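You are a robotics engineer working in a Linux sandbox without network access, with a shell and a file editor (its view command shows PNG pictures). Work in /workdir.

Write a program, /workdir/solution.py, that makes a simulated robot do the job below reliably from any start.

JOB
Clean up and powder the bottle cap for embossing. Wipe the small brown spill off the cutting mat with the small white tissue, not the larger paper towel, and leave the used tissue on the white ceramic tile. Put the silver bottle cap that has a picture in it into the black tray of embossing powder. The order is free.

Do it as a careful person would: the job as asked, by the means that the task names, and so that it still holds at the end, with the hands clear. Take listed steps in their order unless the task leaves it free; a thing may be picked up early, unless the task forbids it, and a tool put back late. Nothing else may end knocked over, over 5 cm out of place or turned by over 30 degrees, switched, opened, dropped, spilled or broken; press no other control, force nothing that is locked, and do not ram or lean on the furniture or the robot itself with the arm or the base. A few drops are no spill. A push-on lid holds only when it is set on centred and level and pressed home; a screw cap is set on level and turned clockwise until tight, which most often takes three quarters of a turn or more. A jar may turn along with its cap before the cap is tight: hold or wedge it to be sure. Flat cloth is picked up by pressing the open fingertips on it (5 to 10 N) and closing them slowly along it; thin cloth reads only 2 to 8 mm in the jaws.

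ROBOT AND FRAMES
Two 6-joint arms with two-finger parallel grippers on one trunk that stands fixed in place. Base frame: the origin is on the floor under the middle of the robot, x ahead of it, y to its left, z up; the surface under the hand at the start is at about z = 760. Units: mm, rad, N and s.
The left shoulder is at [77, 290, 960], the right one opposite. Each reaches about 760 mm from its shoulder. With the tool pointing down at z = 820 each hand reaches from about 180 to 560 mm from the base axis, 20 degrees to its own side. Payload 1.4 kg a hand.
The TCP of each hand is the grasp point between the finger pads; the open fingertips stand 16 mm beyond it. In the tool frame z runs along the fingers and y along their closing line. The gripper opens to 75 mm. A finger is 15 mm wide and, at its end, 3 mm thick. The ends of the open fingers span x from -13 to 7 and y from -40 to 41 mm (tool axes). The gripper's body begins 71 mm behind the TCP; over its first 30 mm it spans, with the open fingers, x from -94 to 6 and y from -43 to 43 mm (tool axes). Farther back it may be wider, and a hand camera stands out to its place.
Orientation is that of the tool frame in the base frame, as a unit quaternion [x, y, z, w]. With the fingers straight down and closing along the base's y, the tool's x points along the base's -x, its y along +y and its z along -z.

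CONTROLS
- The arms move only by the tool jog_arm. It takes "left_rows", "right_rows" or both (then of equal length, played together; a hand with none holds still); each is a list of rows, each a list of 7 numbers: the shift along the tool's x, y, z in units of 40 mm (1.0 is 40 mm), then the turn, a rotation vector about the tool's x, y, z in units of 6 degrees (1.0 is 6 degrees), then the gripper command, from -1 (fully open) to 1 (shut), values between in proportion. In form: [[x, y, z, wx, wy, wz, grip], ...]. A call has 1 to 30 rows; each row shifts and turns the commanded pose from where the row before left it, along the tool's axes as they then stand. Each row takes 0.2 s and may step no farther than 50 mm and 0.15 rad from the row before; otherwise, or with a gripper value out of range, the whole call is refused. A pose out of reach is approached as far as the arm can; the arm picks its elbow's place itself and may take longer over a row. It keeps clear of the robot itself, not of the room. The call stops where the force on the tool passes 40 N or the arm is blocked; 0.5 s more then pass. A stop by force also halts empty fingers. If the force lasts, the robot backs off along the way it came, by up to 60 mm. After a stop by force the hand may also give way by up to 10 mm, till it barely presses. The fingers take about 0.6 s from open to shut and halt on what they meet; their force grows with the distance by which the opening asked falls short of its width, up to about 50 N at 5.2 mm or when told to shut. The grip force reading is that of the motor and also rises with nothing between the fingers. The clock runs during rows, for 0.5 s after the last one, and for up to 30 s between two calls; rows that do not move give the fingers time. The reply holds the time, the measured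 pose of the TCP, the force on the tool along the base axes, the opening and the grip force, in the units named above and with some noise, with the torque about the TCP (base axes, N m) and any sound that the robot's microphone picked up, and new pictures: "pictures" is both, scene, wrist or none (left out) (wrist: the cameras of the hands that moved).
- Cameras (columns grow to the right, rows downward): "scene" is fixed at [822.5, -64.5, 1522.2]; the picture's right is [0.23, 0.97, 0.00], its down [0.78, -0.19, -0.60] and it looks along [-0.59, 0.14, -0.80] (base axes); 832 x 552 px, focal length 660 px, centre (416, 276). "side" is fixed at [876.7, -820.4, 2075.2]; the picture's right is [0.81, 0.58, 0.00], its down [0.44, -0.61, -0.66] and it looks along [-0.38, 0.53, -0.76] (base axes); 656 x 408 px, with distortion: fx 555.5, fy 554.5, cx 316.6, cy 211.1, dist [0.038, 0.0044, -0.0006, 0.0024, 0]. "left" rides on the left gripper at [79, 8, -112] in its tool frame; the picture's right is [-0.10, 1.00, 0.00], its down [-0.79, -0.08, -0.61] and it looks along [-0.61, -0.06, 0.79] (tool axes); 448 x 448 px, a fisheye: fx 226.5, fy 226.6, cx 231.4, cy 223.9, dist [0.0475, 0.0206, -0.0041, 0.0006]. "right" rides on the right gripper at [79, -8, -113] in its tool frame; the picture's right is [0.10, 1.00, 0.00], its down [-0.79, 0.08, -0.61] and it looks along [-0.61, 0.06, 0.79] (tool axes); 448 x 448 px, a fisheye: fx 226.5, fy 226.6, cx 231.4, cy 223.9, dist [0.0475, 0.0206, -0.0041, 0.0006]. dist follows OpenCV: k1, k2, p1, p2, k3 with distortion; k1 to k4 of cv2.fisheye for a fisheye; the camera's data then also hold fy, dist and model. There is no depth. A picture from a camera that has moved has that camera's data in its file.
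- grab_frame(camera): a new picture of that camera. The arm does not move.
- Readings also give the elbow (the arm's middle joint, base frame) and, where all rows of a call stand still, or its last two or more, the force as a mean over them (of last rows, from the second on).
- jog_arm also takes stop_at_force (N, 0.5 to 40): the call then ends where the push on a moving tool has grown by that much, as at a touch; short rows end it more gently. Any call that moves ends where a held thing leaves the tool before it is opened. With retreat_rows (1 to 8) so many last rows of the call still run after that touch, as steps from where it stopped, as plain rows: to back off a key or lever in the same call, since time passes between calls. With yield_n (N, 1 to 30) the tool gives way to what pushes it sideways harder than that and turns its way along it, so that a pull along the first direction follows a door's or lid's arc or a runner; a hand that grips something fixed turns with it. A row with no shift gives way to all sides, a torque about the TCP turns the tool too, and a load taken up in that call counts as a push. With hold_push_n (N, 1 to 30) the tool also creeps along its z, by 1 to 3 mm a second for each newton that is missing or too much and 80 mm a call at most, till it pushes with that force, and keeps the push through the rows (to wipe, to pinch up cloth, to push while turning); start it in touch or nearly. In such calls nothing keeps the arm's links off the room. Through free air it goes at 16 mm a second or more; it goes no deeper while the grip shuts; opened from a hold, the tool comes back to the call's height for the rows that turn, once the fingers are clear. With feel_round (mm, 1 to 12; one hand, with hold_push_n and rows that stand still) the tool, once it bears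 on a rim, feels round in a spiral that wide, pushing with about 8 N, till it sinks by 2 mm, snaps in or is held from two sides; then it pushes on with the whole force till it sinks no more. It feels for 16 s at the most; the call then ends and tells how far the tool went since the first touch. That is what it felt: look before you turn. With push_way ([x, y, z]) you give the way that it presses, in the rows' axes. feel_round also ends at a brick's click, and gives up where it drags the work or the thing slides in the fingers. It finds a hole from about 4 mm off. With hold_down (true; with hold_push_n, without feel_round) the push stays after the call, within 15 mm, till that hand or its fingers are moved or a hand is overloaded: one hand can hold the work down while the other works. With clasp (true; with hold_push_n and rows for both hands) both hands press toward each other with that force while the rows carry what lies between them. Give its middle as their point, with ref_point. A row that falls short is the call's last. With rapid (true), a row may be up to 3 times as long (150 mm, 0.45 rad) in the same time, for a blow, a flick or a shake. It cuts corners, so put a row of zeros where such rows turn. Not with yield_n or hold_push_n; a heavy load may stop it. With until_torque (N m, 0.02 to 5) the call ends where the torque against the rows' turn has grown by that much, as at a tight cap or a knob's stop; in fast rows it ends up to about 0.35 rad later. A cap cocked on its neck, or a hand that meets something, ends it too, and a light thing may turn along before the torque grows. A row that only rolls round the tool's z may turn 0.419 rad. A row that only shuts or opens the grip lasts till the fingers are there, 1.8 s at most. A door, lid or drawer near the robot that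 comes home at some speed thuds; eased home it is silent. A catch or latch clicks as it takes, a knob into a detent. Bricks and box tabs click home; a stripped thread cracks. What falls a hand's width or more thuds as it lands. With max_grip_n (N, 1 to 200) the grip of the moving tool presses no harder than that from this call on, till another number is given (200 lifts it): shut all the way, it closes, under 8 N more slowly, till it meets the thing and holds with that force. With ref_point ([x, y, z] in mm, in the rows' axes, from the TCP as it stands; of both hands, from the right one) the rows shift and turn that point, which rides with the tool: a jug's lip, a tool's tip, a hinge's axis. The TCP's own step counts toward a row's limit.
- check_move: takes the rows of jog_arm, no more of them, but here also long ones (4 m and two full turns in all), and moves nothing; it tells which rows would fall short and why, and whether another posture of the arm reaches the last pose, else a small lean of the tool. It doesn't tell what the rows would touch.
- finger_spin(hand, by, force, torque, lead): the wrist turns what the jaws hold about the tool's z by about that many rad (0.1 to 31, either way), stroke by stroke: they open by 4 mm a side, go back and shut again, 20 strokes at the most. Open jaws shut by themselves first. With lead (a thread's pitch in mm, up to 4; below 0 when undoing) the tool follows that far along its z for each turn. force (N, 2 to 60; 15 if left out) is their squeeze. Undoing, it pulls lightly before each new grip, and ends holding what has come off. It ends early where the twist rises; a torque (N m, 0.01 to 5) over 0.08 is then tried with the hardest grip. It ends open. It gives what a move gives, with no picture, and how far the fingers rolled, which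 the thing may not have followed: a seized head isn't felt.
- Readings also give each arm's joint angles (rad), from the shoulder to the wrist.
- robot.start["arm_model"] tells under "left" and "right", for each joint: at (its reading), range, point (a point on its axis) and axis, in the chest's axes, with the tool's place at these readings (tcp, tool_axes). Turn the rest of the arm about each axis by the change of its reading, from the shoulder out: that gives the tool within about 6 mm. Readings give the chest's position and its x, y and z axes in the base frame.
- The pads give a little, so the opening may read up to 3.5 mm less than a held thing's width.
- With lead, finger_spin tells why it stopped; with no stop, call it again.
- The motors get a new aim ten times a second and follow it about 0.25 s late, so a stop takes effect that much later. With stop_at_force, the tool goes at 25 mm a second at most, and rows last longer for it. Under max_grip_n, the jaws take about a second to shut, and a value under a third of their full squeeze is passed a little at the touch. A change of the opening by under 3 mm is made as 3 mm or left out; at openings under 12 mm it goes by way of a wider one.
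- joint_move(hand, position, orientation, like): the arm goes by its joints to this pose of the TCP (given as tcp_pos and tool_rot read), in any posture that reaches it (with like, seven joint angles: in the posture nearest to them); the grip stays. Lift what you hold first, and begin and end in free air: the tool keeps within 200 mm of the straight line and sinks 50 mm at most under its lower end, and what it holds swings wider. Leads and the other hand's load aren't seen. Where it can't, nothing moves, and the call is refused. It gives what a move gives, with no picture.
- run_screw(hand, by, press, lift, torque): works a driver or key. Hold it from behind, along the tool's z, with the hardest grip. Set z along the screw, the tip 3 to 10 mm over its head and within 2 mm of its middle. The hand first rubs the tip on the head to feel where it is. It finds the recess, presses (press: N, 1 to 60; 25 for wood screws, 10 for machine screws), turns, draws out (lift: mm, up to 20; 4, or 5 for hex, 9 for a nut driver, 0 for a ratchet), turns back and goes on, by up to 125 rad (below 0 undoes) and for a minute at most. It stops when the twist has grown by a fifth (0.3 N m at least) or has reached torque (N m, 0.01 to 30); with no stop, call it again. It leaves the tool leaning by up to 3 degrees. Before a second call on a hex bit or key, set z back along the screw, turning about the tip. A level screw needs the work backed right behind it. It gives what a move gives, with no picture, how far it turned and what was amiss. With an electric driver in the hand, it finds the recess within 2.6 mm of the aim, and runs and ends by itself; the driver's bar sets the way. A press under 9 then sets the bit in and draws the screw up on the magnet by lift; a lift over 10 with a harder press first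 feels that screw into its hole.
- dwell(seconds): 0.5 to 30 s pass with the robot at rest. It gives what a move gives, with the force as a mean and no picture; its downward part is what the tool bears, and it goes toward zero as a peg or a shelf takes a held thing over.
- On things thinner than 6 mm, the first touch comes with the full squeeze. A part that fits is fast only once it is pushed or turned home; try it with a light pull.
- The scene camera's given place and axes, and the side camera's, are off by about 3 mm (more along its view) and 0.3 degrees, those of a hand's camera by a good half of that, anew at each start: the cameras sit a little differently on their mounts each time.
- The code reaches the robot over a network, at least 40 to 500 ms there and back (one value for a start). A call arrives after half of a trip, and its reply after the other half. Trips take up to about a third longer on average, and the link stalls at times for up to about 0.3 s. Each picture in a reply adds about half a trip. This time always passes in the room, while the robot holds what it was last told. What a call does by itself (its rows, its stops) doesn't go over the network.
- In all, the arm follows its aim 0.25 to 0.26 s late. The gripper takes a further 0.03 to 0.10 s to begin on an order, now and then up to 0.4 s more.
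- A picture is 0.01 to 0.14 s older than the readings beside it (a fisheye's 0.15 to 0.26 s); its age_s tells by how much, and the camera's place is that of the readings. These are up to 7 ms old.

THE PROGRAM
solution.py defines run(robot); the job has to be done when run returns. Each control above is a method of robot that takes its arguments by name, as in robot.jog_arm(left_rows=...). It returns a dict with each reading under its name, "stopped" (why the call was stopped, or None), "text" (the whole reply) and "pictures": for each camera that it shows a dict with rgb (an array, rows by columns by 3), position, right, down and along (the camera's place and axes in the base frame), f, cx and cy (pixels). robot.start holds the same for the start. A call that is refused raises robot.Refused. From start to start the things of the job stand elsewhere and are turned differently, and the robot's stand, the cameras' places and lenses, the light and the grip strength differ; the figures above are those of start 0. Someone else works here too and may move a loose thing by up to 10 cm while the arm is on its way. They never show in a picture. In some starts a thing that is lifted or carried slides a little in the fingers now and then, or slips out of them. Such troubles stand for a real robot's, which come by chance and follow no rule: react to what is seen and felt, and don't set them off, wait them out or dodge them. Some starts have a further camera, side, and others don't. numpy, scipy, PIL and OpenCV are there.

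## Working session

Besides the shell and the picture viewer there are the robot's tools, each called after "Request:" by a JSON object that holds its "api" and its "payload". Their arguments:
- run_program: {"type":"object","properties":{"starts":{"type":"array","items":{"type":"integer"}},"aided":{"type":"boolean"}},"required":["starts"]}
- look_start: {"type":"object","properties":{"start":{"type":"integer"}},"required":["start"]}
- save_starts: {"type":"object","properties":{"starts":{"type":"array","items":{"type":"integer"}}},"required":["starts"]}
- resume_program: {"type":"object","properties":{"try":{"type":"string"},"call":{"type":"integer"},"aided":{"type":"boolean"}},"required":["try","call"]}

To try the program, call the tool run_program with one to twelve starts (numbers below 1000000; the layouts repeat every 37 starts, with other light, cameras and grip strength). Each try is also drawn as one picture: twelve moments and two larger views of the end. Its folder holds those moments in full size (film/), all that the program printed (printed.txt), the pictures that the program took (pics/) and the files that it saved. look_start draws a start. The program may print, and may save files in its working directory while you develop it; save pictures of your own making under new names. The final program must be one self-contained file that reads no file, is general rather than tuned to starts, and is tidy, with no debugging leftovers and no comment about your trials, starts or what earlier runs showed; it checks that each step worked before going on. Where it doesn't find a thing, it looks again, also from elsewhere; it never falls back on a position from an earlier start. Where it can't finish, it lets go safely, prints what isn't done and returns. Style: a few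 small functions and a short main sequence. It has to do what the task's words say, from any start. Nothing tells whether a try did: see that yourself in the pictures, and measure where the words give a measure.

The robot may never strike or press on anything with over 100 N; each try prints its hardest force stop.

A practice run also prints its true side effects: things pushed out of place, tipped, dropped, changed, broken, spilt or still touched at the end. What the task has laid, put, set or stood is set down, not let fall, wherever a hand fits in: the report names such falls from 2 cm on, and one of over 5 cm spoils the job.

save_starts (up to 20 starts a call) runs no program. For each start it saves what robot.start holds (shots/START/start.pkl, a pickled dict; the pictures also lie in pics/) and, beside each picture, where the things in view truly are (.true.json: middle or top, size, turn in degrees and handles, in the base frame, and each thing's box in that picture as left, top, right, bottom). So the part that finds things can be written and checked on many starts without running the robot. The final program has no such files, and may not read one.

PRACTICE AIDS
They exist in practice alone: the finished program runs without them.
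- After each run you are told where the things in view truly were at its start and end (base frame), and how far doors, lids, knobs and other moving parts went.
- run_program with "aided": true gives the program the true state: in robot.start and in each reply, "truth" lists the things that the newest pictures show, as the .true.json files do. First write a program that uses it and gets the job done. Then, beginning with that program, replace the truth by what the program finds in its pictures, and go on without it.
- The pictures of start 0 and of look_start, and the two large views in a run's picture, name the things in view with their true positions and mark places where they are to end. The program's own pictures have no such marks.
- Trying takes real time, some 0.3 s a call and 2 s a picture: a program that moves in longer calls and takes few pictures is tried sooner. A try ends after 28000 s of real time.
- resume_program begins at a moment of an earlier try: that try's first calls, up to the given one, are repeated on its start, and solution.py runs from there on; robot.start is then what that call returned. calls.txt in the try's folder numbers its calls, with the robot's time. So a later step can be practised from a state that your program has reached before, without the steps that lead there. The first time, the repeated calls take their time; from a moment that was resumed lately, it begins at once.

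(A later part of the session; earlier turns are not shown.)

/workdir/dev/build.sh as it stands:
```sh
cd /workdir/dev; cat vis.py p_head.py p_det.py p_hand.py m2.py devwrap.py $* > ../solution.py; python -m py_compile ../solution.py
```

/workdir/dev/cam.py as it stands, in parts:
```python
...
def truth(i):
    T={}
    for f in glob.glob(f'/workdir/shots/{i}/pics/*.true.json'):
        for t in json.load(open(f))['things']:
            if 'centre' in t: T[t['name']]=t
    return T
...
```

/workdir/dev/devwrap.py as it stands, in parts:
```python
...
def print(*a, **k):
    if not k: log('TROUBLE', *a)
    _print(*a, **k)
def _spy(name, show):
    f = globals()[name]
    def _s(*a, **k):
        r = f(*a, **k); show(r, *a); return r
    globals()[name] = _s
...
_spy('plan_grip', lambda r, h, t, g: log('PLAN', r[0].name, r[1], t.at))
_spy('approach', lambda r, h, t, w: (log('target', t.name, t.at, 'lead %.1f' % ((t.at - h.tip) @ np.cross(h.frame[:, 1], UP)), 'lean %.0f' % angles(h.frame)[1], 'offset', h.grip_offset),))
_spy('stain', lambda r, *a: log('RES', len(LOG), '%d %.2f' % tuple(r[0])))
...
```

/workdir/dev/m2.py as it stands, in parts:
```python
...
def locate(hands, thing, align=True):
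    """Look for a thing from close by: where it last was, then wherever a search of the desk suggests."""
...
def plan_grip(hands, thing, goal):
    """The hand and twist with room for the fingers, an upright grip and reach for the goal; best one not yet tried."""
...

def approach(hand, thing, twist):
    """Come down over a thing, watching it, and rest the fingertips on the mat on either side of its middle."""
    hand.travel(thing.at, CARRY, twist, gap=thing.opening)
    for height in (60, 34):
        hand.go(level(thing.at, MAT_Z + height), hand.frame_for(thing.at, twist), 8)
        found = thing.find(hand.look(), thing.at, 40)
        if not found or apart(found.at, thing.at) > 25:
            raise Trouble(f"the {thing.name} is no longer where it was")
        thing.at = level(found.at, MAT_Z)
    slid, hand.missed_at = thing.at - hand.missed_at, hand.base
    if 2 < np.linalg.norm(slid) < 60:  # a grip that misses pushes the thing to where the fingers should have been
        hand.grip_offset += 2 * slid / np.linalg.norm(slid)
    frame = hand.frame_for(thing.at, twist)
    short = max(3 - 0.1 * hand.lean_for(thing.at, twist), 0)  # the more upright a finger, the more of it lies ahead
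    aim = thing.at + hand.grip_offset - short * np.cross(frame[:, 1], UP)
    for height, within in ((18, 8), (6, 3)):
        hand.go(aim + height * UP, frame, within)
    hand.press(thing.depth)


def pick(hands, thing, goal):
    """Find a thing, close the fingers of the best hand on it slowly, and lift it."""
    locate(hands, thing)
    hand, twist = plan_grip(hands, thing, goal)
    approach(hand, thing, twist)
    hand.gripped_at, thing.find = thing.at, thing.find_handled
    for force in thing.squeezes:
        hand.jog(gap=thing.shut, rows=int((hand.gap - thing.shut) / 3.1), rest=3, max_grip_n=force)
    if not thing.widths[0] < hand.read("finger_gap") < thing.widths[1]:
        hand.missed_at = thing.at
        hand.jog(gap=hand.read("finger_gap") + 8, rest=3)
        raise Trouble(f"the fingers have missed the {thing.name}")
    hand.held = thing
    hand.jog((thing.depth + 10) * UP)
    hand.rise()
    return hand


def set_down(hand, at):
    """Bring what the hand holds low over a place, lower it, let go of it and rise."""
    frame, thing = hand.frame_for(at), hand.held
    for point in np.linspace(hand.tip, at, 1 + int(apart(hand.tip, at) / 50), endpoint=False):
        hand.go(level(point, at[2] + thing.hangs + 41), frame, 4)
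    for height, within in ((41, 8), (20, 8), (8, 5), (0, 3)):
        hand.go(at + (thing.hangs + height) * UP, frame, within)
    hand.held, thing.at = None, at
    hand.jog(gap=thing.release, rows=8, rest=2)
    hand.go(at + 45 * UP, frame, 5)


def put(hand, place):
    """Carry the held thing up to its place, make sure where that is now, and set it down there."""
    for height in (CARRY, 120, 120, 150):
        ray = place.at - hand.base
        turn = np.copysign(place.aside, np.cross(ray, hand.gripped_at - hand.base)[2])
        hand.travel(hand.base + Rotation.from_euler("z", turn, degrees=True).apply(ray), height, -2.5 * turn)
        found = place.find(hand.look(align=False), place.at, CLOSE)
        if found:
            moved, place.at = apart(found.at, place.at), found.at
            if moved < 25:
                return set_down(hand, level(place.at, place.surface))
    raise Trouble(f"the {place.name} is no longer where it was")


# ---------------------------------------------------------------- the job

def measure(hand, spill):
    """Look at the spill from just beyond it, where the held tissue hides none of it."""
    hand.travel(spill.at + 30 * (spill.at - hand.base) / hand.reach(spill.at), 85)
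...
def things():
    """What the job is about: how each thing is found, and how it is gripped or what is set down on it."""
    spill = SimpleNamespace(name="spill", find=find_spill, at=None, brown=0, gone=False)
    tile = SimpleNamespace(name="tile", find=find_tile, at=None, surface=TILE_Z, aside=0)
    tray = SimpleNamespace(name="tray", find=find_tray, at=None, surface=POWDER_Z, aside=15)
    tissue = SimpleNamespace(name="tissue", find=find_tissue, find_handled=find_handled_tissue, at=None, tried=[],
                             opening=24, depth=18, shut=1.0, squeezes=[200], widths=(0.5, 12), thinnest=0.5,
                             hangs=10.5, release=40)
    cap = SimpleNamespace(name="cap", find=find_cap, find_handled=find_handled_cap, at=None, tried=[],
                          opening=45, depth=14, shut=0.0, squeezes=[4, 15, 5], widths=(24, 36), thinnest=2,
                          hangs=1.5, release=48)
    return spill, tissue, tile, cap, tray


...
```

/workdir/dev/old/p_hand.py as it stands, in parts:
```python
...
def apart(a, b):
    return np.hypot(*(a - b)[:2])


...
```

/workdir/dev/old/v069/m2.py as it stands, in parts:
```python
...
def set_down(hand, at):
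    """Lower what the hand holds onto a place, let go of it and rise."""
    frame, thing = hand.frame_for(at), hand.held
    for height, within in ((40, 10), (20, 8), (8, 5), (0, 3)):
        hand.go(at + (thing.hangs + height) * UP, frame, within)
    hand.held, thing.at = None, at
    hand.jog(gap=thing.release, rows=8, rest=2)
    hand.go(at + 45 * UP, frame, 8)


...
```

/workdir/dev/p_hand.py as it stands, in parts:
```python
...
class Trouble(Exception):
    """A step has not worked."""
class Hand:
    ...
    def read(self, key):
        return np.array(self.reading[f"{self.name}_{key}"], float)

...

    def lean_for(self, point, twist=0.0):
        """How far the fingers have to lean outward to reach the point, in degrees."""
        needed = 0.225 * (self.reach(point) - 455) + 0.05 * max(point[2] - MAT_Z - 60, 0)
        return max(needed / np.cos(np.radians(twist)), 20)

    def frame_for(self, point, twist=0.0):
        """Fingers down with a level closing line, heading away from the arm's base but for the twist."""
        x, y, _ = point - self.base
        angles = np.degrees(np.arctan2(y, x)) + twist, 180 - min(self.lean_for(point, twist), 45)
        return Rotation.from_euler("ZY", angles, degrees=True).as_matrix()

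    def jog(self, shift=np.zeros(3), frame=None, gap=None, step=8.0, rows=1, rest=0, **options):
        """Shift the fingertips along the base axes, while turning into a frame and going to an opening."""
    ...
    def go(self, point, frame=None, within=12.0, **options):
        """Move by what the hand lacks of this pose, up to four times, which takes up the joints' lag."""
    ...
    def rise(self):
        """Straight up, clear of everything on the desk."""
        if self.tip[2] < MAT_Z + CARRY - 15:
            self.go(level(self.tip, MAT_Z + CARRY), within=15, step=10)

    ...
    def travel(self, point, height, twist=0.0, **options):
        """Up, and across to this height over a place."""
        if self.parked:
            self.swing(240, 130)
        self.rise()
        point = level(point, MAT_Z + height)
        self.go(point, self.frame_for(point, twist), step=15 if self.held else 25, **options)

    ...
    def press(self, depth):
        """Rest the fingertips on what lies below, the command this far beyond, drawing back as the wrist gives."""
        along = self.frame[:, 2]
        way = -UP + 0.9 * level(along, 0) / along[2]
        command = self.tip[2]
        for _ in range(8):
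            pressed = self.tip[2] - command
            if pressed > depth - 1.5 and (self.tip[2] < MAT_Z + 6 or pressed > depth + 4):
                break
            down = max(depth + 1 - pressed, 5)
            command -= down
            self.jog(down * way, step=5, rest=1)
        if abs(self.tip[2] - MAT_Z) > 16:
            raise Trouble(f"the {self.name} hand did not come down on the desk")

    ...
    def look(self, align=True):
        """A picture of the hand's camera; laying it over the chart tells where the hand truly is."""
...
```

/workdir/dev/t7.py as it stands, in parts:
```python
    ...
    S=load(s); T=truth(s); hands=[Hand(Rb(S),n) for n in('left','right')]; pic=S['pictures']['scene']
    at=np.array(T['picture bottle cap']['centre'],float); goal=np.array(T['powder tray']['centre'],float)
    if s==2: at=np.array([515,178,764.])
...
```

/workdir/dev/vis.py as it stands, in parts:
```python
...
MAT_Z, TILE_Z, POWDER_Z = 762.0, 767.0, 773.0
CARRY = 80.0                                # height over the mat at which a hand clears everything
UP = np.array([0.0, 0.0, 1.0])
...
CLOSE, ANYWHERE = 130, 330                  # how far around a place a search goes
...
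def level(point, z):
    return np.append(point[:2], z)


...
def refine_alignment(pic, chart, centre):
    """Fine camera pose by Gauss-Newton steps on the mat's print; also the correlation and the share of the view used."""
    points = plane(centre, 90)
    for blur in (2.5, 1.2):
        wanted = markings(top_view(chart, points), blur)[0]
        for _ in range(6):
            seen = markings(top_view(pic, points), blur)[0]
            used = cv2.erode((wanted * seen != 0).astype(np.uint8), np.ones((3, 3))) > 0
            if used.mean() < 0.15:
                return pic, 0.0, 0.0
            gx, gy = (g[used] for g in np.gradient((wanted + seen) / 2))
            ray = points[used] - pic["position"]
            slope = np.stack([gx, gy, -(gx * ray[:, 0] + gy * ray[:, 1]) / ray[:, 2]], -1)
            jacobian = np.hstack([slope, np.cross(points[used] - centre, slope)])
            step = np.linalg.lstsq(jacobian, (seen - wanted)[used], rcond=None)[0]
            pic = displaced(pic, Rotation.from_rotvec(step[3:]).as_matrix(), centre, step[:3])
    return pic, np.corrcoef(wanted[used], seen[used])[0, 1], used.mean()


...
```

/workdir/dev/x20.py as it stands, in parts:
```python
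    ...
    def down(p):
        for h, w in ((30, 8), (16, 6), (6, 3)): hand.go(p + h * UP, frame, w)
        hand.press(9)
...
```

```bash
cd /workdir/dev; python - <<'E'
from cam import truth
print(truth(0)['powder tray'])
def sub(f,a,b):
    s=open(f).read(); assert s.count(a)==1,(f,a,s.count(a)); open(f,'w').write(s.replace(a,b))
def fn(f,name,new):
    s=open(f).read()
    i=s.index('def %s('%name); j=s.find('\n\n\n',i); j=len(s) if j<0 else j
    open(f,'w').write(s[:i]+new.strip('\n')+s[j:])
sub('p_hand.py','''    def lean_for(''','''    def beside(self, point, degrees):
        """The point swung round the arm's base."""
        return self.base + Rotation.from_euler("z", degrees, degrees=True).apply(point - self.base)

    def lean_for(''')
sub('m2.py','''    """Bring what the hand holds low over a place, lower it, let go of it and rise."""''','''    """Lower what the hand holds onto a place, let go of it and rise."""''')
sub('m2.py','''    for point in np.linspace(hand.tip, at, 1 + int(apart(hand.tip, at) / 50), endpoint=False):
        hand.go(level(point, at[2] + thing.hangs + 41), frame, 4)
''','')
fn('m2.py','put','''
def put(hand, place):
    """Carry the held thing up to its place, make sure where that is now, swing in low over it and set it down."""
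    turn = np.copysign(place.aside, np.cross(place.at - hand.base, hand.tip - hand.base)[2])
    for height in (CARRY, 120, 120, 150):
        hand.travel(hand.beside(place.at, turn), height, -2.5 * turn)
        found = place.find(hand.look(align=False), place.at, CLOSE)
        if found:
            moved, place.at = apart(found.at, place.at), found.at
            if moved < 25:
                break
    else:
        raise Trouble(f"the {place.name} is no longer where it was")
    for left in np.arange(place.aside, 0, -5):
        point = level(hand.beside(place.at, np.copysign(left, turn)), place.surface + 43 + left / 3)
        hand.go(point, hand.frame_for(point), 4)
    set_down(hand, level(place.at, place.surface))
''')
sub('m2.py','for _ in range(8):\n        offset','for _ in range(6):\n        offset')
fn('m2.py','approach','''
def approach(hand, thing, twist):
    """Come down over a thing, watching it, till the fingertips are just above it."""
    hand.travel(thing.at, CARRY, twist, gap=thing.opening)
    for height in (60, 34):
        hand.go(level(thing.at, MAT_Z + height), hand.frame_for(thing.at, twist), 8)
        found = thing.find(hand.look(), thing.at, 40)
        if not found or apart(found.at, thing.at) > 25:
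            raise Trouble(f"the {thing.name} is no longer where it was")
        thing.at = level(found.at, MAT_Z)
    slid, hand.missed_at = thing.at - hand.missed_at, hand.base
    if 2 < np.linalg.norm(slid) < 60:  # a grip that misses pushes the thing to where the fingers should have been
        hand.grip_offset += 2 * slid / np.linalg.norm(slid)


def straddle(hand, thing, twist):
    """Rest the fingertips on the mat on either side of a thing, their lowest corners just short of its middle."""
    frame = hand.frame_for(thing.at, twist)
    ahead = np.cross(frame[:, 1], UP)
    wanted = thing.at + hand.grip_offset - 2.2 * ahead
    aim = wanted + 1.2 * ahead
    for _ in range(3):
        for height, within in ((18, 8), (6, 3)):
            hand.go(aim + height * UP, frame, within)
        hand.press(thing.depth)
        error = (wanted - hand.tip) @ ahead
        if abs(error) < thing.slack:
            return
        aim += 0.7 * error * ahead
''')
fn('m2.py','pick','''
def pick(hands, thing, goal):
    """Find a thing, close the fingers of the best hand on it slowly, and lift it."""
    locate(hands, thing)
    hand, twist = plan_grip(hands, thing, goal)
    approach(hand, thing, twist)
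    straddle(hand, thing, twist)
    hand.gripped_at, thing.find = thing.at, thing.find_handled
    for force in thing.squeezes:
        hand.jog(gap=thing.shut, rows=int((hand.gap - thing.shut) / 3.1), rest=3, max_grip_n=force)
    width = hand.read("finger_gap")
    if not thing.widths[0] < width < thing.widths[1]:
        hand.missed_at = thing.at
        hand.jog(gap=width + 8, rest=3)
        raise Trouble(f"the fingers have missed the {thing.name}")
    hand.held = thing
    hand.jog((thing.depth + 10) * UP)
    hand.rise()
    if hand.read("finger_gap") < width - thing.slack:
        raise Trouble(f"the {thing.name} has slid in the fingers")
    return hand
''')
sub('m2.py','opening=24, depth=18,','opening=24, slack=8, depth=18,')
sub('m2.py','opening=45, depth=14,','opening=45, slack=2, depth=14,')
sub('devwrap.py',"_spy('approach'","_spy('straddle'")
E
sh build.sh; cat callat.py; for s in 210 215 207 212; do grep -n "powder_ca/put" ../runs/072_start$s/log.txt | cut -c1-60; grep -B1 "powder_ca/put" ../runs/072_start$s/log.txt | grep -o "t=[0-9]*"; done
```

```text
{'name': 'powder tray', 'centre': [466.0, 165.0, 783.0], 'size': [170.0, 125.0, 42.0], 'yaw': -1.0, 'tilt': 0, 'foot_top_z': [762.0, 804.0], 'box': [229, 175, 317, 264]}
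import sys,re
# call number of the last jog whose log line matches, first occurrence
run,s,pat=sys.argv[1:4]; nth=int(sys.argv[4]) if len(sys.argv)>4 else 0
d=f'../runs/{run}_start{s}/'; calls=[l.split() for l in open(d+'calls.txt')]
t=[float(re.search(r't=(\d+)',l)[1]) for l in open(d+'log.txt') if re.search(pat,l) and 't=' in l][nth]
print(s,t,[(c[0],c[1],c[3][:4]) for c in calls if len(c)>3 and c[0].isdigit() and abs(float(c[1])-t)<1.3])
128:#29 l powder_ca/put       look at [492.1  30.6 842.9] [ 
t=282
141:#30 r powder_ca/put       look at [605.3 -60.8 844.4] [6
179:#37 r powder_ca/put       look at [607.  -59.  846.4] [6
182:#38 r powder_ca/put       look at [604.9 -59.5 877.2] [6
t=239
t=315
t=316
125:#28 r powder_ca/put       look at [587.4 -30.1 845.6] [6
129:#29 r powder_ca/put       look at [587.9 -32.4 881.9] [6
132:#30 r powder_ca/put       look at [605.6 -50.6 890.7] [6
t=243
t=246
t=247
177:#36 l powder_ca/put       look at [486.3  73.  846.2] [ 
t=328
```

Request:
{"api": "run_program", "payload": {"starts": [210,215,207,217,218,219]}}

```text
start 210: the program ran to its end; ended at 332 s after 156 calls; force stops 0; side effects: none; picture: runs/073_start210/film.png
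truly, at the start (base frame, mm): small tissue middle [615.0, -39.0, 763.0], its own corners [[579.0, -29.0, 762.0], [596.0, -71.0, 762.0], [651.0, -49.0, 762.0], [635.0, -7.0, 762.0]], 100% lying open; ceramic tile top [350.0, -100.0, 767.0], turned -93.0 degrees; picture bottle cap middle [583.0, 15.0, 764.0], turned -45.0 degrees; powder tray middle [542.0, 156.0, 783.0], turned 137.0 degrees; ceramic tile middle [350.0, -100.0, 763.0], turned -90.0 degrees; circle punch middle [633.0, -193.0, 787.0], turned 78.0 degrees; punch lever middle [639.0, -222.0, 797.0], turned to -0.0 degrees (shut 0.0, open 14.0)
truly, at the end (base frame, mm): small tissue middle [347.0, -85.0, 770.0], its own corners [[332.0, -79.0, 767.0], [343.0, -98.0, 771.0], [360.0, -91.0, 767.0], [342.0, -80.0, 769.0]], 23% lying open; ceramic tile top [351.0, -100.0, 767.0], turned -93.0 degrees; picture bottle cap middle [534.0, 150.0, 774.0], turned -31.0 degrees; powder tray middle [542.0, 156.0, 783.0], turned 137.0 degrees
truly, parts that move: punch lever turns from 0 (shut) to 14 (open) degrees: -0 at the start, -0 to -0 on the way, -0 at the end; tweezers leaf turns from 0 (shut) to 5 (open) degrees: -0 at the start, -0 to -0 on the way, -0 at the end; heat tool switch slides from 0 (shut) to 12 (open) mm: 0 at the start, 0 to 0 on the way, 0 at the end; lighter safety switch slides from 0 (shut) to 5 (open) mm: 0 at the start, 0 to 0 on the way, 0 at the end; lighter trigger slides from 0 (shut) to 8 (open) mm: -0 at the start, -0 to -0 on the way, -0 at the end

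start 215: the program ran to its end; ended at 271 s after 148 calls; force stops 0; side effects: none; picture: runs/073_start215/film.png
truly, at the start (base frame, mm): small tissue middle [615.0, -139.0, 763.0], its own corners [[579.0, -129.0, 762.0], [596.0, -171.0, 762.0], [651.0, -149.0, 762.0], [635.0, -107.0, 762.0]], 100% lying open; ceramic tile top [350.0, -200.0, 767.0], turned -93.0 degrees; picture bottle cap middle [620.0, -84.0, 764.0], turned 24.0 degrees; powder tray middle [529.0, 77.0, 783.0], turned 74.0 degrees; ceramic tile middle [350.0, -200.0, 763.0], turned -90.0 degrees; circle punch middle [633.0, -293.0, 787.0], turned 78.0 degrees; punch lever middle [638.0, -322.0, 797.0], turned to -0.0 degrees (shut 0.0, open 14.0)
truly, at the end (base frame, mm): small tissue middle [351.0, -202.0, 769.0], its own corners [[331.0, -202.0, 767.0], [344.0, -217.0, 767.0], [371.0, -196.0, 767.0], [359.0, -194.0, 767.0]], 25% lying open; ceramic tile top [350.0, -200.0, 767.0], turned -93.0 degrees; picture bottle cap middle [537.0, 71.0, 774.0], turned 63.0 degrees; powder tray middle [529.0, 77.0, 783.0], turned 74.0 degrees
truly, parts that move: punch lever turns from 0 (shut) to 14 (open) degrees: -0 at the start, -0 to -0 on the way, -0 at the end; tweezers leaf turns from 0 (shut) to 5 (open) degrees: -0 at the start, -0 to -0 on the way, -0 at the end; lighter safety switch slides from 0 (shut) to 5 (open) mm: 0 at the start, 0 to 0 on the way, 0 at the end; lighter trigger slides from 0 (shut) to 8 (open) mm: -0 at the start, -0 to -0 on the way, -0 at the end

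start 207: the program ran to its end; ended at 272 s after 140 calls; force stops 0; side effects: none; picture: runs/073_start207/film.png
truly, at the start (base frame, mm): small tissue middle [565.0, -139.0, 763.0], its own corners [[529.0, -129.0, 762.0], [546.0, -171.0, 762.0], [601.0, -149.0, 762.0], [585.0, -107.0, 762.0]], 100% lying open; ceramic tile top [300.0, -200.0, 767.0], turned -93.0 degrees; picture bottle cap middle [544.0, -73.0, 764.0], turned -123.0 degrees; powder tray middle [510.0, 82.0, 783.0], turned -90.0 degrees; ceramic tile middle [300.0, -200.0, 763.0], turned -90.0 degrees
truly, at the end (base frame, mm): small tissue middle [305.0, -205.0, 769.0], its own corners [[281.0, -208.0, 767.0], [307.0, -224.0, 767.0], [314.0, -199.0, 767.0], [307.0, -191.0, 767.0]], 31% lying open; ceramic tile top [300.0, -200.0, 767.0], turned -93.0 degrees; picture bottle cap middle [523.0, 82.0, 774.0], turned -112.0 degrees; powder tray middle [510.0, 82.0, 783.0], turned -90.0 degrees
truly, parts that move: tweezers leaf turns from 0 (shut) to 5 (open) degrees: -0 at the start, -0 to -0 on the way, -0 at the end; punch lever turns from 0 (shut) to 14 (open) degrees: -0 at the start, -0 to -0 on the way, -0 at the end; heat tool switch slides from 0 (shut) to 12 (open) mm: 0 at the start, 0 to 0 on the way, 0 at the end; lighter safety switch slides from 0 (shut) to 5 (open) mm: 0 at the start, 0 to 0 on the way, 0 at the end; lighter trigger slides from 0 (shut) to 8 (open) mm: -0 at the start, -0 to -0 on the way, -0 at the end

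start 217: the program ran to its end; ended at 264 s after 141 calls; force stops 0; side effects: none; picture: runs/073_start217/film.png
truly, at the start (base frame, mm): small tissue middle [565.0, -39.0, 763.0], its own corners [[529.0, -29.0, 762.0], [546.0, -71.0, 762.0], [601.0, -49.0, 762.0], [585.0, -7.0, 762.0]], 100% lying open; ceramic tile top [300.0, -100.0, 767.0], turned -93.0 degrees; picture bottle cap middle [457.0, 64.0, 764.0], turned 23.0 degrees; powder tray middle [490.0, 258.0, 783.0], turned 86.0 degrees; ceramic tile middle [300.0, -100.0, 763.0], turned -90.0 degrees; punch lever middle [588.0, -222.0, 797.0], turned to -0.0 degrees (shut 0.0, open 14.0); circle punch middle [583.0, -193.0, 787.0], turned 78.0 degrees; tweezers middle [478.0, -408.0, 764.0], turned 0.0 degrees; tweezers leaf middle [480.0, -414.0, 764.0], turned to -0.0 degrees (shut 0.0, open 5.0); blank bottle cap middle [637.0, -222.0, 776.0], turned -90.0 degrees; ink pad lid middle [662.0, 2.0, 775.0], turned 59.0 degrees; embossing ink pad middle [662.0, 2.0, 768.0], turned 59.0 degrees; wooden block middle [670.0, -236.0, 768.0], turned -12.0 degrees
truly, at the end (base frame, mm): small tissue middle [292.0, -94.0, 768.0], its own corners [[270.0, -91.0, 767.0], [285.0, -103.0, 767.0], [307.0, -102.0, 767.0], [297.0, -78.0, 769.0]], 31% lying open; ceramic tile top [300.0, -100.0, 767.0], turned -93.0 degrees; picture bottle cap middle [482.0, 248.0, 774.0], turned 48.0 degrees; powder tray middle [490.0, 258.0, 783.0], turned 86.0 degrees
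truly, parts that move: punch lever turns from 0 (shut) to 14 (open) degrees: -0 at the start, -0 to -0 on the way, -0 at the end; tweezers leaf turns from 0 (shut) to 5 (open) degrees: -0 at the start, -0 to -0 on the way, -0 at the end; heat tool switch slides from 0 (shut) to 12 (open) mm: 0 at the start, 0 to 0 on the way, 0 at the end; lighter safety switch slides from 0 (shut) to 5 (open) mm: 0 at the start, 0 to 0 on the way, 0 at the end; lighter trigger slides from 0 (shut) to 8 (open) mm: -0 at the start, -0 to -0 on the way, -0 at the end

start 218: the program ran to its end; ended at 272 s after 139 calls; force stops 0; side effects: none; picture: runs/073_start218/film.png
truly, at the start (base frame, mm): small tissue middle [565.0, -89.0, 763.0], its own corners [[529.0, -79.0, 762.0], [546.0, -121.0, 762.0], [601.0, -99.0, 762.0], [585.0, -57.0, 762.0]], 100% lying open; ceramic tile top [300.0, -150.0, 767.0], turned -93.0 degrees; picture bottle cap middle [480.0, 20.0, 764.0], turned -171.0 degrees; powder tray middle [493.0, 225.0, 783.0], turned -58.0 degrees; ceramic tile middle [300.0, -150.0, 763.0], turned -90.0 degrees; punch lever middle [588.0, -272.0, 797.0], turned to -0.0 degrees (shut 0.0, open 14.0); circle punch middle [583.0, -243.0, 787.0], turned 78.0 degrees; teaspoon middle [502.0, 420.0, 768.0], turned 0.0 degrees; tweezers middle [478.0, -458.0, 764.0], turned 0.0 degrees; blank bottle cap middle [637.0, -272.0, 776.0], turned -90.0 degrees; tweezers leaf middle [480.0, -464.0, 764.0], turned to -0.0 degrees (shut 0.0, open 5.0)
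truly, at the end (base frame, mm): small tissue middle [305.0, -157.0, 769.0], its own corners [[294.0, -164.0, 772.0], [307.0, -173.0, 767.0], [313.0, -145.0, 767.0], [310.0, -151.0, 767.0]], 20% lying open; ceramic tile top [300.0, -150.0, 767.0], turned -93.0 degrees; picture bottle cap middle [489.0, 223.0, 774.0], turned -147.0 degrees; powder tray middle [493.0, 225.0, 783.0], turned -58.0 degrees
truly, parts that move: punch lever turns from 0 (shut) to 14 (open) degrees: -0 at the start, -0 to -0 on the way, -0 at the end; tweezers leaf turns from 0 (shut) to 5 (open) degrees: -0 at the start, -0 to -0 on the way, -0 at the end; heat tool switch slides from 0 (shut) to 12 (open) mm: 0 at the start, 0 to 0 on the way, 0 at the end; lighter trigger slides from 0 (shut) to 8 (open) mm: -0 at the start, -0 to -0 on the way, -0 at the end; lighter safety switch slides from 0 (shut) to 5 (open) mm: 0 at the start, 0 to 0 on the way, 0 at the end

start 219: the program ran to its end; ended at 259 s after 133 calls; force stops 0; side effects: none; picture: runs/073_start219/film.png
truly, at the start (base frame, mm): small tissue middle [615.0, -139.0, 763.0], its own corners [[579.0, -129.0, 762.0], [596.0, -171.0, 762.0], [651.0, -149.0, 762.0], [635.0, -107.0, 762.0]], 100% lying open; ceramic tile top [350.0, -200.0, 767.0], turned -93.0 degrees; picture bottle cap middle [532.0, -17.0, 764.0], turned 48.0 degrees; powder tray middle [526.0, 197.0, 783.0], turned 60.0 degrees; ceramic tile middle [350.0, -200.0, 763.0], turned -90.0 degrees; circle punch middle [633.0, -293.0, 787.0], turned 78.0 degrees; punch lever middle [638.0, -322.0, 797.0], turned to -0.0 degrees (shut 0.0, open 14.0)
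truly, at the end (base frame, mm): small tissue middle [352.0, -204.0, 769.0], its own corners [[335.0, -206.0, 767.0], [341.0, -221.0, 767.0], [375.0, -202.0, 767.0], [359.0, -197.0, 767.0]], 25% lying open; ceramic tile top [350.0, -200.0, 767.0], turned -93.0 degrees; picture bottle cap middle [517.0, 195.0, 774.0], turned 61.0 degrees; powder tray middle [526.0, 197.0, 783.0], turned 60.0 degrees
truly, parts that move: punch lever turns from 0 (shut) to 14 (open) degrees: -0 at the start, -0 to -0 on the way, -0 at the end; tweezers leaf turns from 0 (shut) to 5 (open) degrees: -0 at the start, -0 to -0 on the way, -0 at the end; lighter trigger slides from 0 (shut) to 8 (open) mm: -0 at the start, -0 to -0 on the way, -0 at the end; lighter safety switch slides from 0 (shut) to 5 (open) mm: 0 at the start, 0 to 0 on the way, 0 at the end
```

```bash
cd /workdir/dev; wc -l vis.py p_det.py p_hand.py m2.py; cat vis.py
```

```text
  124 vis.py
  172 p_det.py
  158 p_hand.py
  274 m2.py
  728 total
"""Wipe up the spill with the small tissue, leave the tissue on the tile and put the picture cap in the powder.

A picture of the fixed camera serves as a chart of the cutting mat. Laying the pictures of the hands' cameras over
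it tells where the hands truly are. Lengths are in mm.
"""
import itertools
from types import SimpleNamespace

import cv2
import numpy as np
from scipy.spatial.transform import Rotation

MAT_Z, TILE_Z, POWDER_Z = 762.0, 767.0, 773.0
CARRY = 80.0                                # height over the mat at which a hand clears everything
UP = np.array([0.0, 0.0, 1.0])
TIP = np.array([6.0, 0.0, 16.0])            # between the fingertips' lowest corners, in the tool frame
OPEN = 75.0
MIDDLE = np.array([490.0, 0.0, MAT_Z])      # the middle of what both hands reach
LOOKOUTS = [(500, -90), (490, 130), (380, -150), (400, 260), (560, 0)]
CLOSE, ANYWHERE = 130, 330                  # how far around a place a search goes
TRIES = 10


def apart(a, b):
    return np.hypot(*(a - b)[:2])


def level(point, z):
    return np.append(point[:2], z)


# ---------------------------------------------------------------- cameras

def project(pic, points):
    """Pixel coordinates of base-frame points."""
    d = np.asarray(points, float) - pic["position"]
    x, y, z = d @ pic["right"], d @ pic["down"], d @ pic["along"]
    k = pic.get("dist", np.zeros(5))
    if pic.get("model") == "fisheye":
        r = np.hypot(x, y) + 1e-9
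        t = np.arctan2(r, z)
        s = t * np.polyval([*k[::-1], 1], t * t) / r
        u, v = x * s, y * s
    else:
        x, y = x / np.maximum(z, 1), y / np.maximum(z, 1)
        r2 = x * x + y * y
        s = 1 + r2 * (k[0] + r2 * (k[1] + r2 * k[4]))
        u = x * s + 2 * k[2] * x * y + k[3] * (r2 + 2 * x * x)
        v = y * s + 2 * k[3] * x * y + k[2] * (r2 + 2 * y * y)
    return np.stack([pic["cx"] + pic["f"] * u, pic["cy"] + pic.get("fy", pic["f"]) * v], -1)


def plane(centre, half, z=MAT_Z):
    """A level square of points 1 mm apart; rows run along x, columns along y."""
    steps = np.arange(-half, half + 1)
    x, y = np.meshgrid(centre[0] + steps, centre[1] + steps, indexing="ij")
    return np.stack([x, y, np.full(x.shape, z)], -1)


def top_view(pic, points):
    """The picture resampled at these points; black where it shows nothing."""
    return cv2.remap(pic["rgb"], project(pic, points).astype(np.float32), None, cv2.INTER_CUBIC)


def displaced(pic, turn, pivot, shift):
    """The same picture with its camera turned about a pivot and shifted."""
    axes = {key: turn @ pic[key] for key in ("right", "down", "along")}
    return {**pic, **axes, "position": pivot + turn @ (pic["position"] - pivot) + shift}


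def markings(view, blur):
    """The fine print and the coarse patches of a top view, free of shading; zero on dark things."""
    grey = np.log(view.astype(np.float32).mean(-1) + 8)
    fine = np.clip(grey - cv2.medianBlur((grey * 44).astype(np.uint8), 9) / np.float32(44), -0.12, 0.12)
    lit = cv2.erode((grey > np.percentile(grey, 75) - 0.8).astype(np.uint8), np.ones((11, 11)))
    return [(cv2.GaussianBlur(g, (0, 0), blur) - cv2.GaussianBlur(g, (0, 0), 6)) * lit for g in (fine, grey)]


def search_alignment(pic, chart, centre, turns, slack):
    """Coarse camera pose: the turn, height and shift at which the mat best fits the chart."""
    wanted, points = markings(top_view(chart, plane(centre, 85 + slack)), 2), plane(centre, 85)
    best, best_score = pic, -np.inf
    for *angles, lift in itertools.product(turns, turns, turns, np.array([-0.36, 0, 0.36]) * slack):
        guess = displaced(pic, Rotation.from_rotvec(angles, degrees=True).as_matrix(), centre, lift * UP)
        seen = markings(top_view(guess, points), 2)
        scores = sum(cv2.matchTemplate(a, b, cv2.TM_CCOEFF_NORMED) for a, b in zip(wanted, seen))
        if scores.max() > best_score:
            row, column = np.unravel_index(scores.argmax(), scores.shape)
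            best, best_score = displaced(guess, np.eye(3), centre, [row - slack, column - slack, 0]), scores.max()
    return best


def refine_alignment(pic, chart, centre):
    """Fine camera pose by Gauss-Newton steps on the mat's print; also the correlation and the share of the view used."""
    points = plane(centre, 90)
    for blur in (2.5, 1.2):
        wanted = markings(top_view(chart, points), blur)[0]
        for _ in range(6):
            seen = markings(top_view(pic, points), blur)[0]
            used = cv2.erode((wanted * seen != 0).astype(np.uint8), np.ones((3, 3))) > 0
            if used.mean() < 0.15:
                return pic, 0.0, 0.0
            gx, gy = (g[used] for g in np.gradient((wanted + seen) / 2))
            ray = points[used] - pic["position"]
            slope = np.stack([gx, gy, -(gx * ray[:, 0] + gy * ray[:, 1]) / ray[:, 2]], -1)
            jacobian = np.hstack([slope, np.cross(points[used] - centre, slope)])
            step = np.linalg.lstsq(jacobian, (seen - wanted)[used], rcond=None)[0]
            pic = displaced(pic, Rotation.from_rotvec(step[3:]).as_matrix(), centre, step[:3])
    return pic, np.corrcoef(wanted[used], seen[used])[0, 1], used.mean()


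def wedge_fits(pic):
    """How well a dark wedge fits around each wide open fingertip, in quarter millimetres; pic is in the tool frame."""
    z, y = np.mgrid[-6:30:0.25, 24:54:0.25]
    wedge = np.float32((33.2 + 0.31 * z < y) & (y < 43 - 0.19 * z) & (z < 15))[40:-40, 28:-28]
    greys = [top_view(pic, np.stack([np.full(y.shape, 7), side * y, z], -1)).mean(-1) for side in (-1, 1)]
    return np.array([cv2.matchTemplate(-np.log(np.float32(grey + 8)), wedge, cv2.TM_CCOEFF_NORMED) for grey in greys])


def sighted_tip(fits, eye):
    """TIP as the camera sees it: between the best fits, at the distance that their spacing tells."""
    (z0, y0), (z1, y1) = (np.array(np.unravel_index(fit.argmax(), fit.shape)) / 4 - [10, 7] for fit in fits)
    tip = eye + ([7, (y1 - y0) / 2, 15 + (z0 + z1) / 2] - eye) * 78 / (78 + y0 + y1)
    return tip if fits.max((1, 2)).min() > 0.75 and np.linalg.norm(tip - TIP) < 12 else TIP
```

```bash
cd /workdir/dev; cat p_det.py
```

```text
# ---------------------------------------------------------------- finding things

def disc(radius):
    return cv2.getStructuringElement(cv2.MORPH_ELLIPSE, (2 * radius + 1, 2 * radius + 1))


def describe(outline, view, points):
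    """Place, size and colour (relative to its surroundings) of one patch of a top view."""
    x, y, w, h = cv2.boundingRect(outline)
    x0, y0 = max(x - 10, 0), max(y - 10, 0)
    crop = view[y0:y + h + 10, x0:x + w + 10] + 1.0
    mask = cv2.drawContours(np.zeros(crop.shape[:2], np.uint8), [outline - [x0, y0]], 0, 1, -1)
    inner, outer = crop[mask > 0], crop[cv2.dilate(mask, disc(8)) > cv2.dilate(mask, disc(3))]
    (column, row), sides, _ = cv2.minAreaRect(outline)
    return SimpleNamespace(
        at=points[0, 0] + [row, column, 0], length=max(sides), width=min(sides),
        fill=cv2.contourArea(outline) / np.prod(sides),
        tone=np.median(inner, 0) / np.median(outer, 0), seen=np.mean(outer.max(-1) > 1))


def patches(pic, points, areas, dark=False):
    """The pale (or dark) patches of a top view, cut out at a ladder of thresholds on brightness and on colour."""
    view = top_view(pic, points)
    red, _, blue = cv2.split(cv2.GaussianBlur(view + np.float32(1), (0, 0), 0.8))
    for channel, levels in ((blue, np.geomspace(12, 245, 36)), (blue / red, np.geomspace(0.3, 1.3, 28))):
        for level in levels:
            mask = cv2.morphologyEx(((channel > level) != dark).astype(np.uint8), cv2.MORPH_OPEN, disc(2))
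            for outline in cv2.findContours(mask, cv2.RETR_LIST, cv2.CHAIN_APPROX_NONE)[0]:
                inside = 0 < outline.min() and outline.max() < len(view) - 1
                if inside and areas[0] < -cv2.contourArea(outline, oriented=True) < areas[1]:
                    patch = describe(outline, view, points)
                    if patch.seen > 0.97:
                        yield patch


def steadiest(found):
    """The patch that comes out at the most thresholds, or None."""
    found = list(found)
    groups = [[p for p in found if np.linalg.norm(p.at - q.at) < 6] for q in found]
    group = max(groups, key=len, default=[])
    return group[len(group) // 2] if len(group) > 1 else None


def find_tissue(pic, near, reach):
    return steadiest(p for p in patches(pic, plane(near, reach + 45, MAT_Z + 1), (1500, 3600))
                     if 50 < p.length < 70 and 36 < p.width < 54 and p.fill > 0.78 and p.tone[2] > 1.5)


def find_tile(pic, near, reach):
    return steadiest(p for p in patches(pic, plane(near, reach + 80, TILE_Z), (7000, 13000))
                     if 88 < p.width and p.length < 115 and p.fill > 0.9 and 1.15 < p.tone[2] / p.tone[0] and 0.7 < p.tone[0] < 2.2)


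def find_tray(pic, near, reach):
    """The pale powder inside the black walls; its middle lies at half the walls' height."""
    return steadiest(p for p in patches(pic, plane(near, reach + 100, MAT_Z + 24), (6000, 18000))
                     if 105 < p.length < 170 and 65 < p.width < 125 and p.fill > 0.82 and p.tone[0] > 2.2)


def find_spill(pic, near, reach):
    return steadiest(p for p in patches(pic, plane(near, reach + 30), (150, 1500), dark=True)
                     if p.length < 50 and p.fill > 0.6 and p.tone[2] < 0.5 and p.tone[0] > 1.3 * p.tone[1]
                     and p.tone[1] > 1.25 * p.tone[2] and p.tone[0] < 0.85)


def ring_mean(image, inner, outer, sector=None):
    """Mean over a ring (or one eighth of it) around every pixel."""
    x, y = np.mgrid[-outer:outer + 1, -outer:outer + 1]
    kernel = (inner <= np.hypot(x, y)) & (np.hypot(x, y) <= outer)
    if sector is not None:
        kernel &= np.round(np.arctan2(y, x) * 4 / np.pi) % 8 == sector
    return cv2.filter2D(image, -1, kernel.astype(np.float32) / kernel.sum())


def find_cap(pic, near, reach, face_down=False):
    """A pale disc with darker ground all round it and, unless it lies face down, a red picture in its middle."""
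    points = plane(near, reach + 25, MAT_Z + 2)
    red, green, blue = cv2.split(np.log(top_view(pic, points).astype(np.float32) + 8))
    ground = np.array([ring_mean(blue, 19, 24, s) for s in range(8)])
    if face_down:
        score = ring_mean(blue, 0, 12) - ground.max(0)
        even = np.ptp(ground[:4] + ground[4:], axis=0) < 0.4
        fits = (score > 0.22) & even & (ground.mean(0) > np.median(blue) - 0.3)
    else:
        picture = ring_mean(red - green, 0, 8) - np.max([ring_mean(red - green, 13, 20, s) for s in range(8)], 0)
        pale = np.sort([ring_mean(blue, 8, 13, s) for s in range(8)] - ground, 0)[1]
        in_shadow = (picture > 0.25) & (pale > -0.2) & (np.linalg.norm(points - near, axis=-1) < 15)
        score, fits = picture + pale, (picture > 0.13) & (pale > 0.1) | in_shadow
    if fits.sum() < 10:
        return None
    best = points[np.unravel_index(np.where(fits, score, -1).argmax(), fits.shape)]
    rim = ring_mean(blue - green, 11, 16) - ring_mean(blue - green, 18, 22)
    rim[np.linalg.norm(points - best, axis=-1) > 7] = -1
    return SimpleNamespace(at=points[np.unravel_index(rim.argmax(), rim.shape)])


def find_handled_cap(pic, near, reach):
    """The cap once it has been handled: close to where it left the fingers, it may have turned over."""
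    found = find_cap(pic, near, reach)
    return found if found or reach > CLOSE else find_cap(pic, near, min(reach, 90), face_down=True)


def find_handled_tissue(pic, near, reach):
    """The tissue once it has been handled: still flat, or else a crumpled pale patch close to the place."""
    flat, cap = find_tissue(pic, near, reach), find_cap(pic, near, 80)
    if flat or reach > CLOSE:
        return flat
    return steadiest(p for p in patches(pic, plane(near, 105, MAT_Z + 3), (250, 3600))
                     if 14 < p.width and p.length < 75 and p.tone.min() > 1.15 and apart(p.at, near) < min(reach, 70)
                     and not (cap and apart(p.at, cap.at) < 20))


def find_room(pic, near, reach):
    """A bare spot close to a place."""
    points = plane(near, reach + 60)
    view = cv2.GaussianBlur(np.log(top_view(pic, points) + 8.0), (0, 0), 3)
    bare = np.abs(view - np.median(view, (0, 1))).max(-1) < 0.3
    room = cv2.distanceTransform(np.pad(bare[1:-1, 1:-1], 1).astype(np.uint8), cv2.DIST_L2, 5)
    worth = np.minimum(room, 60) - 0.3 * np.linalg.norm(points - near, axis=-1)
    return points[np.unravel_index(worth.argmax(), worth.shape)]


def stain(pic, centre):
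    """The amount and the depth of brown on the mat around a place, and where its middle is."""
    points = plane(centre, 45)
    red, _, blue = cv2.split(cv2.GaussianBlur(np.log(top_view(pic, points) + 4.0), (0, 0), 1.5))
    brown = red - blue - np.median(red - blue)
    brown *= (brown > 0.09) & (red < np.median(red) + 0.05) & (np.linalg.norm(points - centre, axis=-1) < 42)
    middle = (np.tensordot(brown, points, 2) + centre) / (brown.sum() + 1)
    return np.array([brown.sum(), np.percentile(brown, 99.5)]), middle


def tissue_offset(pic, at):
    """The way from the middle of the tile to something cream that shows on it, or None."""
    points = plane(at, 44, TILE_Z)
    red, _, blue = cv2.split(cv2.GaussianBlur(np.log(top_view(pic, points) + 4.0), (0, 0), 1.2))
    cream = cv2.morphologyEx(red - blue, cv2.MORPH_TOPHAT, disc(20), borderType=cv2.BORDER_REPLICATE) > 0.13
    cream &= np.linalg.norm((points - at)[..., :2], axis=-1) < 42
    return level(points[cream].mean(0) - at, 0) if cream.sum() > 80 else None


def bears_cap(pic, at):
    """Whether the cap's crimped rim shows in the smooth powder, on every side that is not against a wall."""
    grey = top_view(pic, plane(at, 105, POWDER_Z)).astype(np.float32).mean(-1)
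    grey /= np.percentile(grey[45:-45, 45:-45], 70)
    outlines = cv2.findContours(np.uint8(grey > 0.5), cv2.RETR_LIST, cv2.CHAIN_APPROX_NONE)[0]
    outline = max(outlines, key=lambda o: cv2.contourArea(o) * cv2.pointPolygonTest(o, (105, 105), False))
    powder = cv2.fillConvexPoly(np.zeros_like(grey), np.int32(cv2.boxPoints(cv2.minAreaRect(outline))), 1)
    rough = np.abs(cv2.GaussianBlur(grey, (0, 0), 0.8) - cv2.GaussianBlur(grey, (0, 0), 2))
    free = np.array([ring_mean(powder * grey, 20, 24, s) > 0.5 for s in range(8)])
    rim = np.where(free, [ring_mean(rough, 12, 18, s) for s in range(8)], 1).min(0)
    return np.max(rim * (free.sum(0) > 2) * cv2.erode(powder, disc(6))) > 0.015


def tall_things(pic, at):
    """A map of the tall black things around a place: what is dark at both their heights."""
    greys = [cv2.blur(top_view(pic, plane(at, 170, MAT_Z + height)).mean(-1), (3, 3)) for height in (20, 42)]
    return np.maximum(*greys) < 0.45 * np.median(greys[0][greys[0] > 1])


def footprint(frame):
    """On the same map, the room that the fingers, the hand's camera and its line of sight need up to that height."""
    side, slope = frame[:2, 1], -frame[:2, 2] / frame[2, 2]
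    out = slope / np.linalg.norm(slope)
    back, front = -42 * slope - 6 * out, 30 * out
    corners = [back + 44 * side, back - 44 * side, front - 34 * side, front + 34 * side]
    needed = cv2.fillConvexPoly(np.zeros((341, 341), np.uint8), np.int32(170 + np.fliplr(corners)), 1)
    x, y, height = frame @ [73, 0, -128]
    cv2.line(needed, (170, 170), np.int32(170 + np.array([y, x]) * 42 / (height + 34)).tolist(), 1, 44)
    return cv2.circle(needed, (int(170 + y), int(170 + x)), 28, 1, -1) if height < 78 else needed
```

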